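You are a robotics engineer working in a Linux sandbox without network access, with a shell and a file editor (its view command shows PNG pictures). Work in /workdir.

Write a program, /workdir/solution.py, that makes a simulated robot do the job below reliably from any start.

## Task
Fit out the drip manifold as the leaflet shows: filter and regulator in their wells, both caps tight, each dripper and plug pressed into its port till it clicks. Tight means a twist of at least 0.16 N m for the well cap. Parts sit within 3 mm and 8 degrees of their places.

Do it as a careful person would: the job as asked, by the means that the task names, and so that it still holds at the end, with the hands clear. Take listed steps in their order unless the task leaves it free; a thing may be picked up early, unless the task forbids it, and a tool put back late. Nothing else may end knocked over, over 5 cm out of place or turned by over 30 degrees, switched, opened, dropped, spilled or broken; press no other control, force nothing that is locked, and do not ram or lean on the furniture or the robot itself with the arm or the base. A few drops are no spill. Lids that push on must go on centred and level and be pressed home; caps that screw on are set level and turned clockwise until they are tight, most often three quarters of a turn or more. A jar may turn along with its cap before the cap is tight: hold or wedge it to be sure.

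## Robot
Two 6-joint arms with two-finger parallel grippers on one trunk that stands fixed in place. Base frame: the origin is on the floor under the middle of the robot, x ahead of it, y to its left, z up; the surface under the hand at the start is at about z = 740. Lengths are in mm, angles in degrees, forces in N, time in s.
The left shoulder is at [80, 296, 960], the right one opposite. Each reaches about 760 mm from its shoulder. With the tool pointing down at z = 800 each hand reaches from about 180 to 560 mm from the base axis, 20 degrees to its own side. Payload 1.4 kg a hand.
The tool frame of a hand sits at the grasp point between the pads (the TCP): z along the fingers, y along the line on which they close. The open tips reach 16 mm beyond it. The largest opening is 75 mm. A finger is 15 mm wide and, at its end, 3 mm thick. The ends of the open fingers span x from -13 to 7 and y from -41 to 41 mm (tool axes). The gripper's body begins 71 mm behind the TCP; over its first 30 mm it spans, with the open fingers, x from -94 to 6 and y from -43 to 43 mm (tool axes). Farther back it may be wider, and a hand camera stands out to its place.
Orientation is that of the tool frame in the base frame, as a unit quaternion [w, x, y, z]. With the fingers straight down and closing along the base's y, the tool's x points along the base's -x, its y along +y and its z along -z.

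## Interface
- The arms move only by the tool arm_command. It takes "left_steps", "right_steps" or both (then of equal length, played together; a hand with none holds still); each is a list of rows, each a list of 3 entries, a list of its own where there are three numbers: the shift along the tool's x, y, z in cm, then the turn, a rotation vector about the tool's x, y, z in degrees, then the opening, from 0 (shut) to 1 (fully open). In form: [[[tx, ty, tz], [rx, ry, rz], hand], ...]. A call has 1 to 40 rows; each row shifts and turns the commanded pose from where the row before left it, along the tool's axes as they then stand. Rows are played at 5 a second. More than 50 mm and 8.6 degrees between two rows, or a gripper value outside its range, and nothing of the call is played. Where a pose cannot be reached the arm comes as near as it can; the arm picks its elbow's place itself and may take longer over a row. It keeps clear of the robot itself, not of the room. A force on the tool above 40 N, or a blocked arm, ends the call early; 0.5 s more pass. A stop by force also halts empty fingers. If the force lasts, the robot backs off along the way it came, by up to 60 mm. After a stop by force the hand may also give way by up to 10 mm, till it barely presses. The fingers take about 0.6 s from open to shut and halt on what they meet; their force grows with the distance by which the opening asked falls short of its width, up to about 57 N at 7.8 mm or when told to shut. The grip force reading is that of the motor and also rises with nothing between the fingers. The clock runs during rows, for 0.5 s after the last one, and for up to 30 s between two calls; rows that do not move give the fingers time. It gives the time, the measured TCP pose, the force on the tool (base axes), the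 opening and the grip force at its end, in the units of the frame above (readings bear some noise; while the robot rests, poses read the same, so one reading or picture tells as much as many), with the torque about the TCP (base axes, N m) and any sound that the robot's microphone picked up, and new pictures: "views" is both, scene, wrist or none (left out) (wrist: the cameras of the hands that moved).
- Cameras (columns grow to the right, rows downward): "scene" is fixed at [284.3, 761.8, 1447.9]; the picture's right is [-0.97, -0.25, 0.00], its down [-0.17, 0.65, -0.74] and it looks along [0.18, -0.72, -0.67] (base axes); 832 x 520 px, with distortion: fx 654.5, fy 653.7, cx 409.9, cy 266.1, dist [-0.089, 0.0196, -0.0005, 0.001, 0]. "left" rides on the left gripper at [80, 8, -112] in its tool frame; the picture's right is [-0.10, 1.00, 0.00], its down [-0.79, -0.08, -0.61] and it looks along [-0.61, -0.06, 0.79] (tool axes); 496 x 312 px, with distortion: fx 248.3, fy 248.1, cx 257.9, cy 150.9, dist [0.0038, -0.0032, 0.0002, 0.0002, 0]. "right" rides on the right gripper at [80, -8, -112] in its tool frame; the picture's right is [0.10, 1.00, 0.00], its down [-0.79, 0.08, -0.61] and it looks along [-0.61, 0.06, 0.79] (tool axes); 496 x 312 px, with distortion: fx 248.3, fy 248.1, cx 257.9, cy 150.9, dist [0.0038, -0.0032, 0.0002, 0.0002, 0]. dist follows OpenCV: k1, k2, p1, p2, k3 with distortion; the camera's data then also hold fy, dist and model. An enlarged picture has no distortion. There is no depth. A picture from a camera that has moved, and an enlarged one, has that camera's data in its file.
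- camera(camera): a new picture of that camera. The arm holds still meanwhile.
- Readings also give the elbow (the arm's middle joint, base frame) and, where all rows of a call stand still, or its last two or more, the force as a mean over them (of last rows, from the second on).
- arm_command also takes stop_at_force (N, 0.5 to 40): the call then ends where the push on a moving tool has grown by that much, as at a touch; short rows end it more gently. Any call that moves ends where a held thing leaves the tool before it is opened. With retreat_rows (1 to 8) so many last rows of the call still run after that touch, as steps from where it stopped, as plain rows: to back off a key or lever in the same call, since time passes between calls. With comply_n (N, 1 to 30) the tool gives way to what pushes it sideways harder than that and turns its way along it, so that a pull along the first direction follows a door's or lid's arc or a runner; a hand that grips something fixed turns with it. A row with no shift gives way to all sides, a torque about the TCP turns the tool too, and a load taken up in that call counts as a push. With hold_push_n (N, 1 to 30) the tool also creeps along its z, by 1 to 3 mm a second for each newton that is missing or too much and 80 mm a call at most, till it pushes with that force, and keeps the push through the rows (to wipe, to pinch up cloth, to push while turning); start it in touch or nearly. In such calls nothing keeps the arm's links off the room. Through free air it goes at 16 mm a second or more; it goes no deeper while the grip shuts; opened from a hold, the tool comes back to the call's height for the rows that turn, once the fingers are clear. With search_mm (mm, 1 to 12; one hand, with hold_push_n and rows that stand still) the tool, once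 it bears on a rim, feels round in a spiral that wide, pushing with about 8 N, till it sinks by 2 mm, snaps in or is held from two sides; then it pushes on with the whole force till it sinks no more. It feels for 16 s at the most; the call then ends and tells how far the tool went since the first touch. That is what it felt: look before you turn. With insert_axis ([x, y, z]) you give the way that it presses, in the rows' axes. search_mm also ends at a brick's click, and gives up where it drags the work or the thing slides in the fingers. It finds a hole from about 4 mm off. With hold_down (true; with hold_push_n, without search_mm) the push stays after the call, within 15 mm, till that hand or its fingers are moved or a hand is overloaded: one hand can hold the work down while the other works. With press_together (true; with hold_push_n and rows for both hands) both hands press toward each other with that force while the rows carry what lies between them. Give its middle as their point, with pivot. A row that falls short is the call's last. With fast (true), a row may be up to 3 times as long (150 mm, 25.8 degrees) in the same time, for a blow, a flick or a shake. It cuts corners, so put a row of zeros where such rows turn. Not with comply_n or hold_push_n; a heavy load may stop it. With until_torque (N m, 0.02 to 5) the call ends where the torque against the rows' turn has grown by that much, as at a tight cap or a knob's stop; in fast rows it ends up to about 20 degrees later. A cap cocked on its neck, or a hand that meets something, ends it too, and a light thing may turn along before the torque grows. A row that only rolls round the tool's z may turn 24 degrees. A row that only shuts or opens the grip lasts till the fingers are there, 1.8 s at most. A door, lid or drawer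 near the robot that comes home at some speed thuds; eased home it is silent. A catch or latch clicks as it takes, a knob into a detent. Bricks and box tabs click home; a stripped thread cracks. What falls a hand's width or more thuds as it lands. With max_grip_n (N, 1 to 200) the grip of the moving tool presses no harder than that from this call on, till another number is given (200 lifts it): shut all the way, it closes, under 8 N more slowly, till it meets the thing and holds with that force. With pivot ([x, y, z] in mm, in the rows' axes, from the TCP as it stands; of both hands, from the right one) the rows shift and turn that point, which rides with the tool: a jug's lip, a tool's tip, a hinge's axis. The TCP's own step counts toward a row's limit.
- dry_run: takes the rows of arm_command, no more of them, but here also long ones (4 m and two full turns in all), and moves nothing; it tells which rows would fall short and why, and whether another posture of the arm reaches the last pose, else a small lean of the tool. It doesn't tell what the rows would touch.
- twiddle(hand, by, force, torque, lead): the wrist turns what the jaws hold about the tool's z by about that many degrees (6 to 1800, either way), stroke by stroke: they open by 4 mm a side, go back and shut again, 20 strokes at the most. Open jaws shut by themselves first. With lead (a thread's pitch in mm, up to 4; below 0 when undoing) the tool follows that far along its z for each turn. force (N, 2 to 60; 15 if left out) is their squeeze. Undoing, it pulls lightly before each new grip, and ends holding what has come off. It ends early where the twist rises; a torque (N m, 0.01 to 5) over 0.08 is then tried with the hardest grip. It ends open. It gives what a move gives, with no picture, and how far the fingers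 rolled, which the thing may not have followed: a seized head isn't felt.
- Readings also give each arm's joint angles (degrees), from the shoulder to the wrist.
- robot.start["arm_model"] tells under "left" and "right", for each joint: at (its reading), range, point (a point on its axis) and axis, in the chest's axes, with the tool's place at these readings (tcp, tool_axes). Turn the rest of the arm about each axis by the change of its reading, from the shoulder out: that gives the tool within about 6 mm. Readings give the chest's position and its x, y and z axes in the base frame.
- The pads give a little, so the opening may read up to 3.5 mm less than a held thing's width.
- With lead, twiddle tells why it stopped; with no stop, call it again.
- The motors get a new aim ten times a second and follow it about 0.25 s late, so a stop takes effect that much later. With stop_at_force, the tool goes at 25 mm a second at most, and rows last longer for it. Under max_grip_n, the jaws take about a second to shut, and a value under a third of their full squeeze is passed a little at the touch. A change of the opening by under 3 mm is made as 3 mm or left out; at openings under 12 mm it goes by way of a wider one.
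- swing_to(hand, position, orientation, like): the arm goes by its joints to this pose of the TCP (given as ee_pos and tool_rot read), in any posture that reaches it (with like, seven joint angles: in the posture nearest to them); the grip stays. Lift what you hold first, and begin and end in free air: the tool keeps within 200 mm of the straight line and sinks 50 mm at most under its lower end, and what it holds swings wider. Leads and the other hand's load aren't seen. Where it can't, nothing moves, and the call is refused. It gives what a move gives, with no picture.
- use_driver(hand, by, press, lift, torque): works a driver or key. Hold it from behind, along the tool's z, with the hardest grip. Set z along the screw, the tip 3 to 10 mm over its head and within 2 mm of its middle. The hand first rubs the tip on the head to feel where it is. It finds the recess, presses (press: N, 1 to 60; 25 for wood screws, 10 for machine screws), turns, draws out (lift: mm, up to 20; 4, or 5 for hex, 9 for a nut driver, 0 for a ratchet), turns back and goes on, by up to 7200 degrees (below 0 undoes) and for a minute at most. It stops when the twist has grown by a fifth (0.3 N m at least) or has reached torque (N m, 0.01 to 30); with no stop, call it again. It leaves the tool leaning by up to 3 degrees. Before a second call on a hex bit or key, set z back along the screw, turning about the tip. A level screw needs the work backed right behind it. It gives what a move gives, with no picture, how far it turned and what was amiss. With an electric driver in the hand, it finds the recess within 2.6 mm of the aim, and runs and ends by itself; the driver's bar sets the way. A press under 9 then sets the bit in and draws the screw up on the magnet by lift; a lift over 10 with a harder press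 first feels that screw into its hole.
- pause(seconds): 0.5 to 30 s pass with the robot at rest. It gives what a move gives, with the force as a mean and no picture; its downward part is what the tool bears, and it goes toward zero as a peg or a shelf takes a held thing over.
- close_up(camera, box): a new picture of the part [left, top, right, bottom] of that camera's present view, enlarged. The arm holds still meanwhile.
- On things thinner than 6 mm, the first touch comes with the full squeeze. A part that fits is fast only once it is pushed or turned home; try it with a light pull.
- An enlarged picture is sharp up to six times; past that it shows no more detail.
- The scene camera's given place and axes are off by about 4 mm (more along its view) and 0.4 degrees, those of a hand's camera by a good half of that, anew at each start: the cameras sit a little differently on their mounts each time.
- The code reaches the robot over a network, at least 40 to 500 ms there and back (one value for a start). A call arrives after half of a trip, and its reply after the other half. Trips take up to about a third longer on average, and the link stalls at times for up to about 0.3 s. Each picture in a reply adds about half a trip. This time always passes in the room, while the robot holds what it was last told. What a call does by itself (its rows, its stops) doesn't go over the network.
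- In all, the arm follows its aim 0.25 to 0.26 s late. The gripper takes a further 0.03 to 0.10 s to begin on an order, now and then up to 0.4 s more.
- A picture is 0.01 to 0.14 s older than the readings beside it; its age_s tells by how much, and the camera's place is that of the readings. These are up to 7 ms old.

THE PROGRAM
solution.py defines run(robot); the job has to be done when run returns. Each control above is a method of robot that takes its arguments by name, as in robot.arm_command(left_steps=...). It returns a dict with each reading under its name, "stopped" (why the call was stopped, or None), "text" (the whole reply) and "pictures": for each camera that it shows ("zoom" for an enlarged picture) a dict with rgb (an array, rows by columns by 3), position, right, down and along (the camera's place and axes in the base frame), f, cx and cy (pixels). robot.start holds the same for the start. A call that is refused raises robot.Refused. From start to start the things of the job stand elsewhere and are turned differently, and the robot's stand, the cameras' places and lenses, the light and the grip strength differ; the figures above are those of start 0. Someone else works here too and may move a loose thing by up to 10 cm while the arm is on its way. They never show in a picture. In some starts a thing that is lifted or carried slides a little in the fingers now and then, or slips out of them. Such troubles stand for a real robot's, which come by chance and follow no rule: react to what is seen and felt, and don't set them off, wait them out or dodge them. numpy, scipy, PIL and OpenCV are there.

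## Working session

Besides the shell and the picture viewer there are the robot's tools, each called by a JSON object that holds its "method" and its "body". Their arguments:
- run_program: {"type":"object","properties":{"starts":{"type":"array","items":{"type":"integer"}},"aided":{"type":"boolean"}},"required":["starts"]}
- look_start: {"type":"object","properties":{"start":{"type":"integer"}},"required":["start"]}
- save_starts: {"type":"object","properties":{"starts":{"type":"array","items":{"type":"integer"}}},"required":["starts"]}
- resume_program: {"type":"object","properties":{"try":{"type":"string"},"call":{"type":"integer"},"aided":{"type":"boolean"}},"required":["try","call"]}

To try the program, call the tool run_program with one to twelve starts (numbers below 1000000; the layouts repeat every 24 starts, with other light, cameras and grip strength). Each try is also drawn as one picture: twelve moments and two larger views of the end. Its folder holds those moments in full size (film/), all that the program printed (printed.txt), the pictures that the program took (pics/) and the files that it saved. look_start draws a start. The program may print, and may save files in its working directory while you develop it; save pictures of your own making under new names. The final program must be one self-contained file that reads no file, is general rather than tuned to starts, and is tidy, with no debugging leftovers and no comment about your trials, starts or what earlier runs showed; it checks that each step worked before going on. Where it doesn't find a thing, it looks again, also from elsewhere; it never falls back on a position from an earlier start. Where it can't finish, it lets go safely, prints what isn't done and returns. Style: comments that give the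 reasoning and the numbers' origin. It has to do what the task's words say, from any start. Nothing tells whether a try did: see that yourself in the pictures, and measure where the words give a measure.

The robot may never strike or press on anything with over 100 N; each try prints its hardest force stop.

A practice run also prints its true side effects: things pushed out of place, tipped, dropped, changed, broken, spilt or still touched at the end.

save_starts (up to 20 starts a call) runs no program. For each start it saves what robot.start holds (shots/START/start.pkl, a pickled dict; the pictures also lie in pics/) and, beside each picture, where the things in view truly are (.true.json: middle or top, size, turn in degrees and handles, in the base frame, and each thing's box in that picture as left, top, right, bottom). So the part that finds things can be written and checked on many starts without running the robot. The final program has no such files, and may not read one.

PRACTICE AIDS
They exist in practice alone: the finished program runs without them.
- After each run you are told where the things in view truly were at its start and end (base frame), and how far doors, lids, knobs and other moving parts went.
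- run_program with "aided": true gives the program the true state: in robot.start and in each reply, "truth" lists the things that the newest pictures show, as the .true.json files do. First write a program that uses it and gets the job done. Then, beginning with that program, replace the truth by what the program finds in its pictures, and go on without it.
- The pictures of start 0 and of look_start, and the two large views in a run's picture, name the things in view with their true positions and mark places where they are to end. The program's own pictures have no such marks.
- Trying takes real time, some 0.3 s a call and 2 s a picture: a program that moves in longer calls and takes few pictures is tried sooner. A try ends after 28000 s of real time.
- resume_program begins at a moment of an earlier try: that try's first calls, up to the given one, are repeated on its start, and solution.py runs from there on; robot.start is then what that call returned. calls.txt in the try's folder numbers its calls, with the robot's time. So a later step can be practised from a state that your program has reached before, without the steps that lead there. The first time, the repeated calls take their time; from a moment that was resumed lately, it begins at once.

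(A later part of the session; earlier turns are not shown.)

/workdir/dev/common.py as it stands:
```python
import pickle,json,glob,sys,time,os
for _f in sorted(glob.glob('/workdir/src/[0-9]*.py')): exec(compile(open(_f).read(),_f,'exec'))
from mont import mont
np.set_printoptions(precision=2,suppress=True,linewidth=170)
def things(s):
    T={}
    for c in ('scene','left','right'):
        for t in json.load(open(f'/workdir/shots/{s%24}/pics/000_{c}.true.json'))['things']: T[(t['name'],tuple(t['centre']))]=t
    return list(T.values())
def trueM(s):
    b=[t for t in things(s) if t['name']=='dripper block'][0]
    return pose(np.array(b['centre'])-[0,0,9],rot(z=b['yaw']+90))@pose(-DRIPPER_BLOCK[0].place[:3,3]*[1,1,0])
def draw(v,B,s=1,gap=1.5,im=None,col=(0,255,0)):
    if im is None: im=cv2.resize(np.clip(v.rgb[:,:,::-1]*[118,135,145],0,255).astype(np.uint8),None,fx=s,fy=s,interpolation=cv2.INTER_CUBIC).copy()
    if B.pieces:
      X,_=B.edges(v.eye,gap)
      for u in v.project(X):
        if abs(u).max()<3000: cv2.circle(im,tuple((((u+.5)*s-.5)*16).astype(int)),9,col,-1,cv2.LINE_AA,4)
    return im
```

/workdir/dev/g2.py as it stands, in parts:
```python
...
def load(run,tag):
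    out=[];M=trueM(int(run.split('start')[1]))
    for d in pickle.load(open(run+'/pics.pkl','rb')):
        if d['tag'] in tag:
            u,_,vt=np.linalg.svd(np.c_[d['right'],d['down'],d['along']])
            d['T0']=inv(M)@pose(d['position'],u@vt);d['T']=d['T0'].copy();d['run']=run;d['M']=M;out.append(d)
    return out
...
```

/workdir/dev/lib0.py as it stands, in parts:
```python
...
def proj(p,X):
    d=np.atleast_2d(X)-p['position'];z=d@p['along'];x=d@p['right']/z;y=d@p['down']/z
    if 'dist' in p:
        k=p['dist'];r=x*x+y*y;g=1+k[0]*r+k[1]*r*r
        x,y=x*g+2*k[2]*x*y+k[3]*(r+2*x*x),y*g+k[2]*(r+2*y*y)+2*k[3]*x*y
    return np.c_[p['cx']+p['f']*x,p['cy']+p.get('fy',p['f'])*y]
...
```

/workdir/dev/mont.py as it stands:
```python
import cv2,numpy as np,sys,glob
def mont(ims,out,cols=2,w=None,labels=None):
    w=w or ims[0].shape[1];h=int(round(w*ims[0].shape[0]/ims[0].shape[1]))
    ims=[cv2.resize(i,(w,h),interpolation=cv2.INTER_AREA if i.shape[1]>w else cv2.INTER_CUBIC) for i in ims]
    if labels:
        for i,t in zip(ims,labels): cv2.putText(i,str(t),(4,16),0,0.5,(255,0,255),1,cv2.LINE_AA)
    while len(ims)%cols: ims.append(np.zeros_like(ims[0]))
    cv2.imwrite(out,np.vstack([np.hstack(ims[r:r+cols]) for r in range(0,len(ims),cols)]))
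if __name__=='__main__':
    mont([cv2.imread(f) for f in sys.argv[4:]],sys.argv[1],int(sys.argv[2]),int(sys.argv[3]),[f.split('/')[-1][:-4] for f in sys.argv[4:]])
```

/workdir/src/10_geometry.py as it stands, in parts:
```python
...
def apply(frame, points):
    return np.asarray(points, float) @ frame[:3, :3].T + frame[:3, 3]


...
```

View /workdir/v/a.jpg

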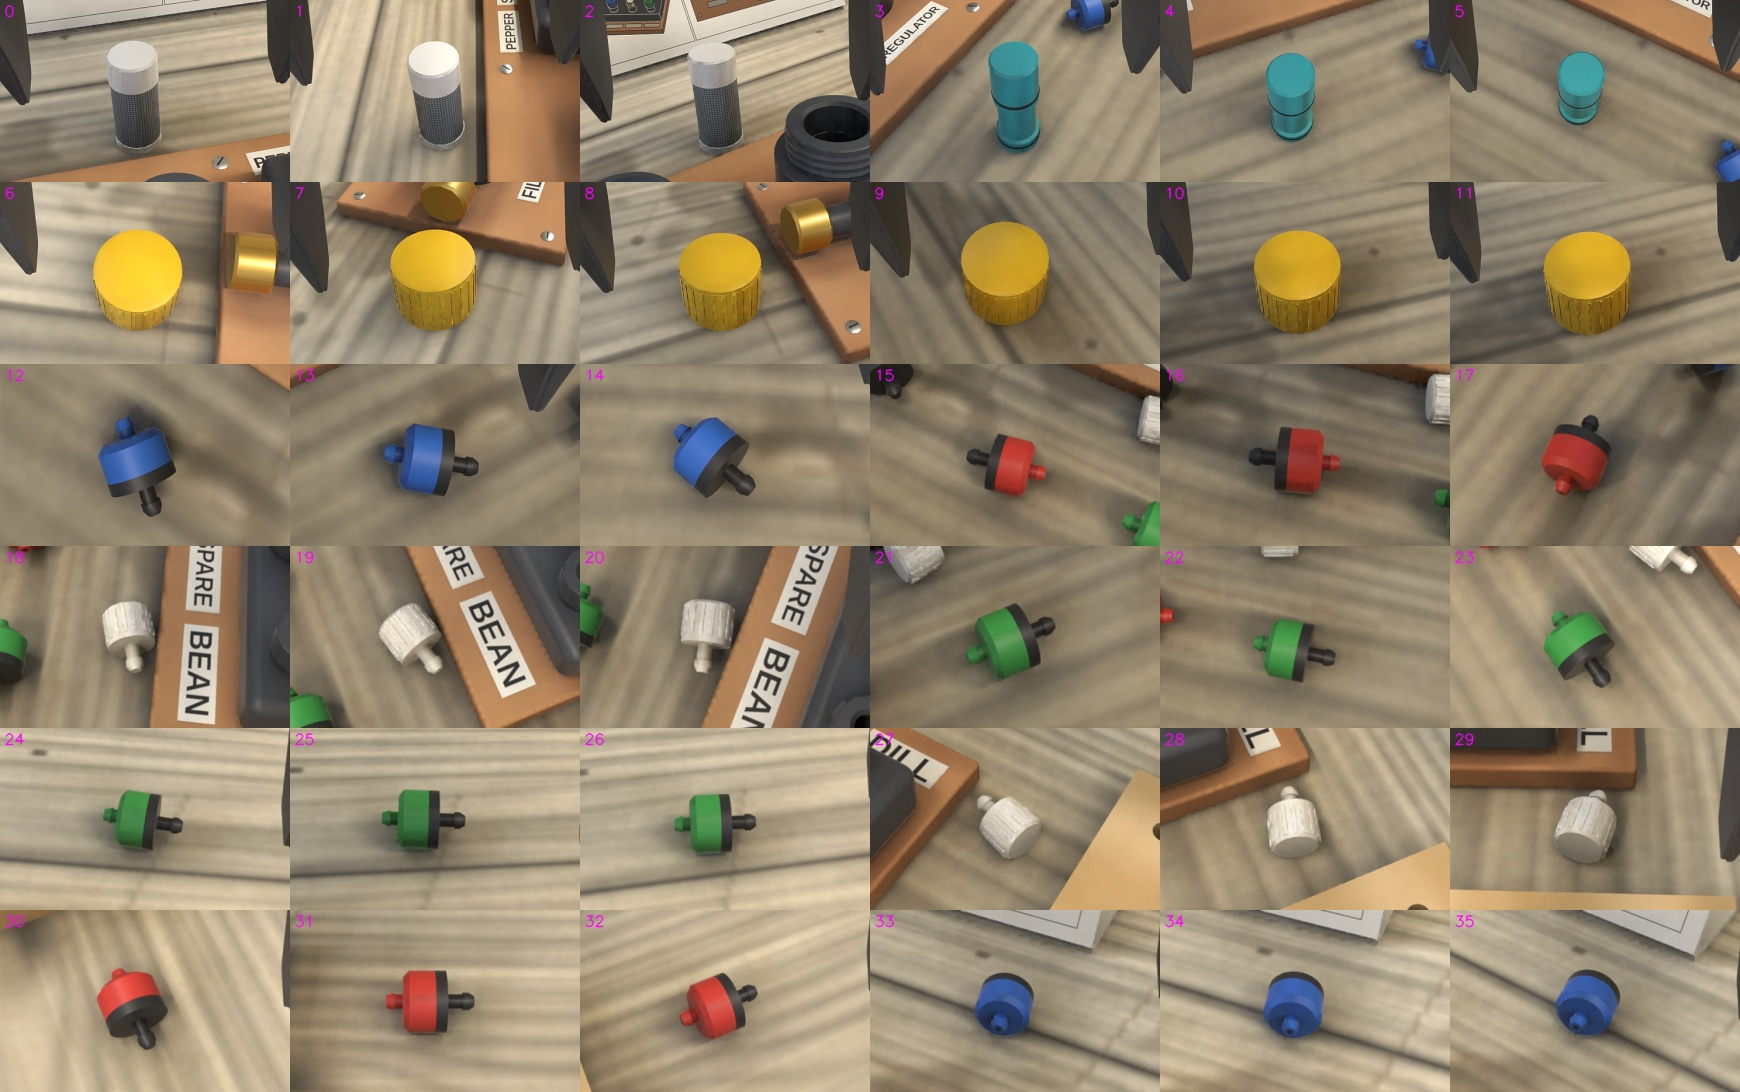

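```bash
cd /workdir; cat > dev/g7.py <<'EOF'
from common import *
import lib0
from scipy.optimize import least_squares
S={s:pickle.load(open(f'shots/{s}/start.pkl','rb'))['pictures']['scene'] for s in range(24)}
def tri(obs,world=True):
    f=lambda x:np.concatenate([lib0.proj(S[s],apply(trueM(s),x) if world else x)[0]-[u,v] for s,u,v in obs])
    r=least_squares(f,[200,0,100.] if world else [100,0,800.]);return r.x,r.fun.std()
print('TL',tri([(0,1,259),(1,521,80),(2,99,155),(6,484,61)]))
print('TR',tri([(0,191,79),(1,667,155),(2,243,50),(6,604,138),(4,185,91)]))
print('BR',tri([(0,302,227),(1,571,301),(2,323,166),(6,511,274)]))
print('BL',tri([(0,184,430),(1,456,203),(2,222,306),(6,415,176),(4,135,388)]))
def bp(s,u,v,z,world=True):
    r=least_squares(lambda x:lib0.proj(S[s],apply(trueM(s),[*x,z]) if world else np.r_[x,z])[0]-[u,v],[200,0.]);return r.x
print('stand',bp(0,60,399,0),bp(1,647,277,0))
print('ped FR',tri([(1,343,460),(4,501,172),(5,284,457)],False))
for z in (880,893):print(z,bp(3,477,478,z,False),bp(1,343,460,z,False),bp(1,346,493,z-40,False),bp(0,630,97,z,False))
print('bench',bp(0,278,68,0),bp(0,5,382,0),bp(4,597,415,0),bp(4,570,510,0),bp(4,665,150,0),bp(4,352,100,0),bp(1,830,385,0))
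# ortho mosaics in the manifold frame
ims=[]
xs=np.arange(520,-480,-2.5);ys=np.arange(800,-800,-2.5);G=np.stack([*np.meshgrid(xs,ys,indexing='ij'),np.zeros((len(xs),len(ys)))],-1).reshape(-1,3)
for s in range(24):
    u=lib0.proj(S[s],apply(trueM(s),G)).reshape(len(xs),len(ys),2).astype(np.float32)
    im=cv2.remap(S[s]['rgb'][:,:,::-1].astype(np.float32),u,None,cv2.INTER_LINEAR,borderValue=(np.nan,)*3);ims.append(im)
im=np.nan_to_num(np.nanpercentile(np.array(ims)[:,::1,::1],60,axis=0) if 0 else np.nanmedian(ims,0)).astype(np.uint8)
im=cv2.resize(im,None,fx=2,fy=2)
col={'red':(0,0,255),'gre':(0,200,0),'blu':(255,0,0),'bla':(255,255,255),'mes':(90,90,90),'pre':(200,200,0),'wel':(0,220,255)}
for s in range(24):
    for t in things(s):
        p=apply(inv(trueM(s)),t['centre'])
        if t['name'][:3] in col:cv2.circle(im,(int((800-p[1])/1.25),int((520-p[0])/1.25)),4,col[t['name'][:3]],-1)
cv2.imwrite('v/a.jpg',im)
# leaflet's last panel in all layouts
TL,TR,BL=np.array([298,220,250.]),np.array([298,-160,250.]),np.array([180,220,0.])
EOF
rm v/a.jpg; python3 dev/g7.py 2>&1 | grep -v -i warn
```

```text
TL (array([355.27, 211.52, 271.83]), np.float64(32.434031457638355))
TR (array([ 353.83, -163.72,  269.  ]), np.float64(28.41826917733863))
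BR (array([ 177.26, -179.93,   41.73]), np.float64(19.351421585674366))
BL (array([211.51, 249.8 ,  15.43]), np.float64(30.943893286133882))
stand [387.91 283.67] [ 393.87 -194.99]
ped FR (array([ 162.56, -413.26,  873.4 ]), np.float64(12.660631859753574))
880 [154.89 448.28] [ 161.06 -441.47] [ 154.51 -455.07] [ 162.42 -390.65]
893 [152.94 454.9 ] [ 158.06 -449.83] [ 151.88 -462.51] [ 165.21 -364.27]
bench [ 490.44 -710.46] [482.78 280.39] [-374.51   79.16] [-376.48  235.13] [-358.71 -774.93] [ 452.82 -707.71] [ 423.52 -542.58]
```

View /workdir/v/a.jpg

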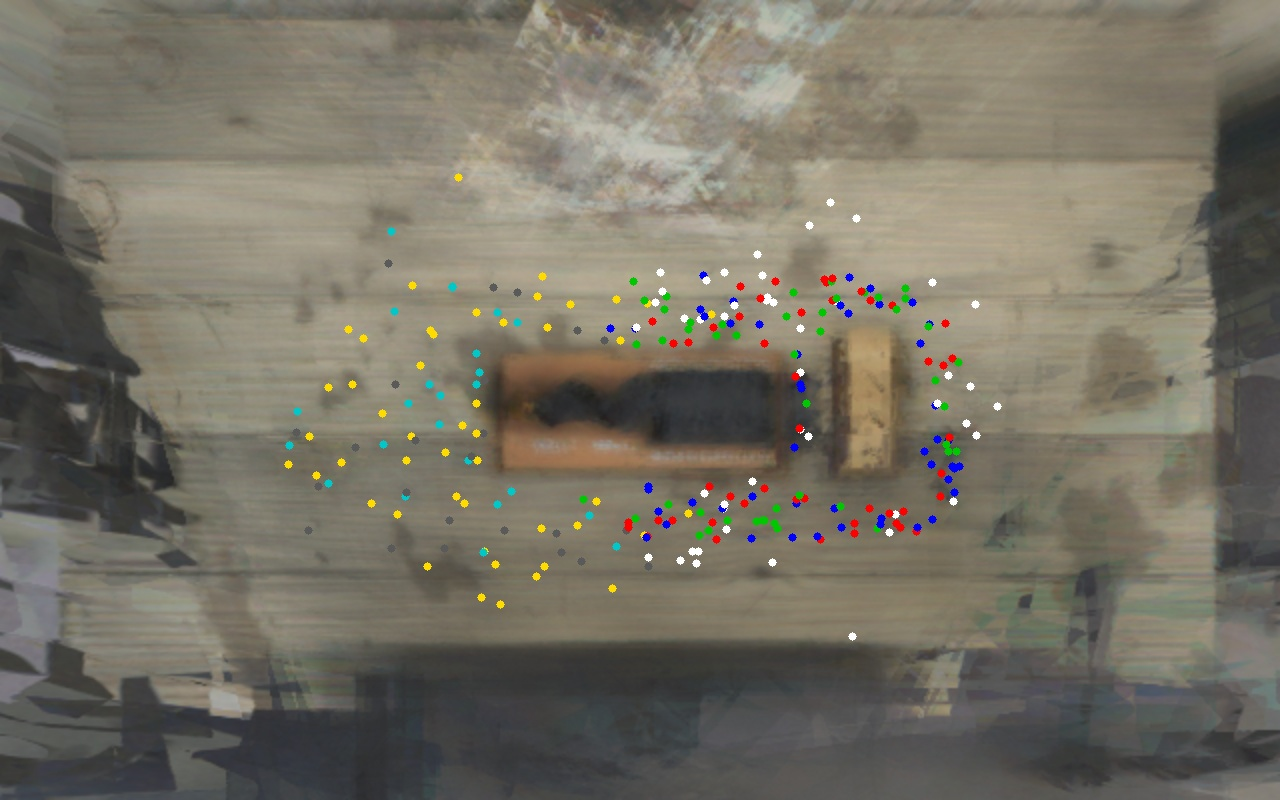

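```bash
cd /workdir && ls -la . src dev runs && wc -l src/* dev/*
```

```text
.:
total 48
drwxr-xr-x  9 agent agent 4096 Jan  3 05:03 .
drwxr-xr-x 22 root  root  4096 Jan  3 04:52 ..
drwxr-xr-x  2 agent agent 4096 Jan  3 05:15 dev
drwxr-xr-x  2 agent agent 4096 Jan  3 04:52 pics
drwxr-xr-x  9 agent agent 4096 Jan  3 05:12 runs
drwxr-xr-x 26 agent agent 4096 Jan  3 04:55 shots
-rw-r--r--  1 agent agent 7559 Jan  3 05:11 solution.py
drwxr-xr-x  2 agent agent 4096 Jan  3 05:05 src
drwxr-xr-x  3 agent agent 4096 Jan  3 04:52 start0
drwxr-xr-x  2 agent agent 4096 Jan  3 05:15 v

dev:
total 80
drwxr-xr-x 2 agent agent 4096 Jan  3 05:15 .
drwxr-xr-x 9 agent agent 4096 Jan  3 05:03 ..
-rw-r--r-- 1 agent agent 2035 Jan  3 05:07 bundle.py
-rw-r--r-- 1 agent agent 1869 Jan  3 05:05 c1.py
-rw-r--r-- 1 agent agent 1013 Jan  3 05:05 common.py
-rw-r--r-- 1 agent agent  860 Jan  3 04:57 e1.py
-rw-r--r-- 1 agent agent 1429 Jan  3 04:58 e2.py
-rw-r--r-- 1 agent agent 1408 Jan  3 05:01 e3.py
-rw-r--r-- 1 agent agent 2492 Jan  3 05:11 e4.py
-rw-r--r-- 1 agent agent 2947 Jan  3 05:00 g1.py
-rw-r--r-- 1 agent agent 3613 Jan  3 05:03 g2.py
-rw-r--r-- 1 agent agent 2465 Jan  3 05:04 g3.py
-rw-r--r-- 1 agent agent 1263 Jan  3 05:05 g4.py
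-rw-r--r-- 1 agent agent 1110 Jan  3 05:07 g5.py
-rw-r--r-- 1 agent agent 1520 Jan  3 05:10 g6.py
-rw-r--r-- 1 agent agent 2224 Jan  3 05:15 g7.py
-rw-r--r-- 1 agent agent 1177 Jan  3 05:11 k1.py
-rw-r--r-- 1 agent agent 5067 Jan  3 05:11 lib0.py
-rw-r--r-- 1 agent agent  688 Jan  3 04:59 mont.py

runs:
total 36
drwxr-xr-x 9 agent agent 4096 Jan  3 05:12 .
drwxr-xr-x 9 agent agent 4096 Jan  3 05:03 ..
drwxr-xr-x 4 agent agent 4096 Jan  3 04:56 003_start4
drwxr-xr-x 4 agent agent 4096 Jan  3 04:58 004_start0
drwxr-xr-x 4 agent agent 4096 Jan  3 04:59 005_start0
drwxr-xr-x 4 agent agent 4096 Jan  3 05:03 006_start0
drwxr-xr-x 4 agent agent 4096 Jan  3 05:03 006_start12
drwxr-xr-x 4 agent agent 4096 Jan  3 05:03 006_start5
drwxr-xr-x 4 agent agent 4096 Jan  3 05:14 007_start0

src:
total 40
drwxr-xr-x 2 agent agent 4096 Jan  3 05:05 .
drwxr-xr-x 9 agent agent 4096 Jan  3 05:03 ..
-rw-r--r-- 1 agent agent 1900 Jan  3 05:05 10_geometry.py
-rw-r--r-- 1 agent agent 8711 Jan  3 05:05 20_solids.py
-rw-r--r-- 1 agent agent 3501 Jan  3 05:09 30_things.py
-rw-r--r-- 1 agent agent 9544 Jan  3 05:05 40_vision.py
   75 src/10_geometry.py
  189 src/20_solids.py
   54 src/30_things.py
  184 src/40_vision.py
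   33 dev/bundle.py
   27 dev/c1.py
   19 dev/common.py
   19 dev/e1.py
   23 dev/e2.py
   31 dev/e3.py
   50 dev/e4.py
   42 dev/g1.py
   53 dev/g2.py
   45 dev/g3.py
   21 dev/g4.py
   15 dev/g5.py
   24 dev/g6.py
   33 dev/g7.py
   17 dev/k1.py
   97 dev/lib0.py
   10 dev/mont.py
 1061 total
```

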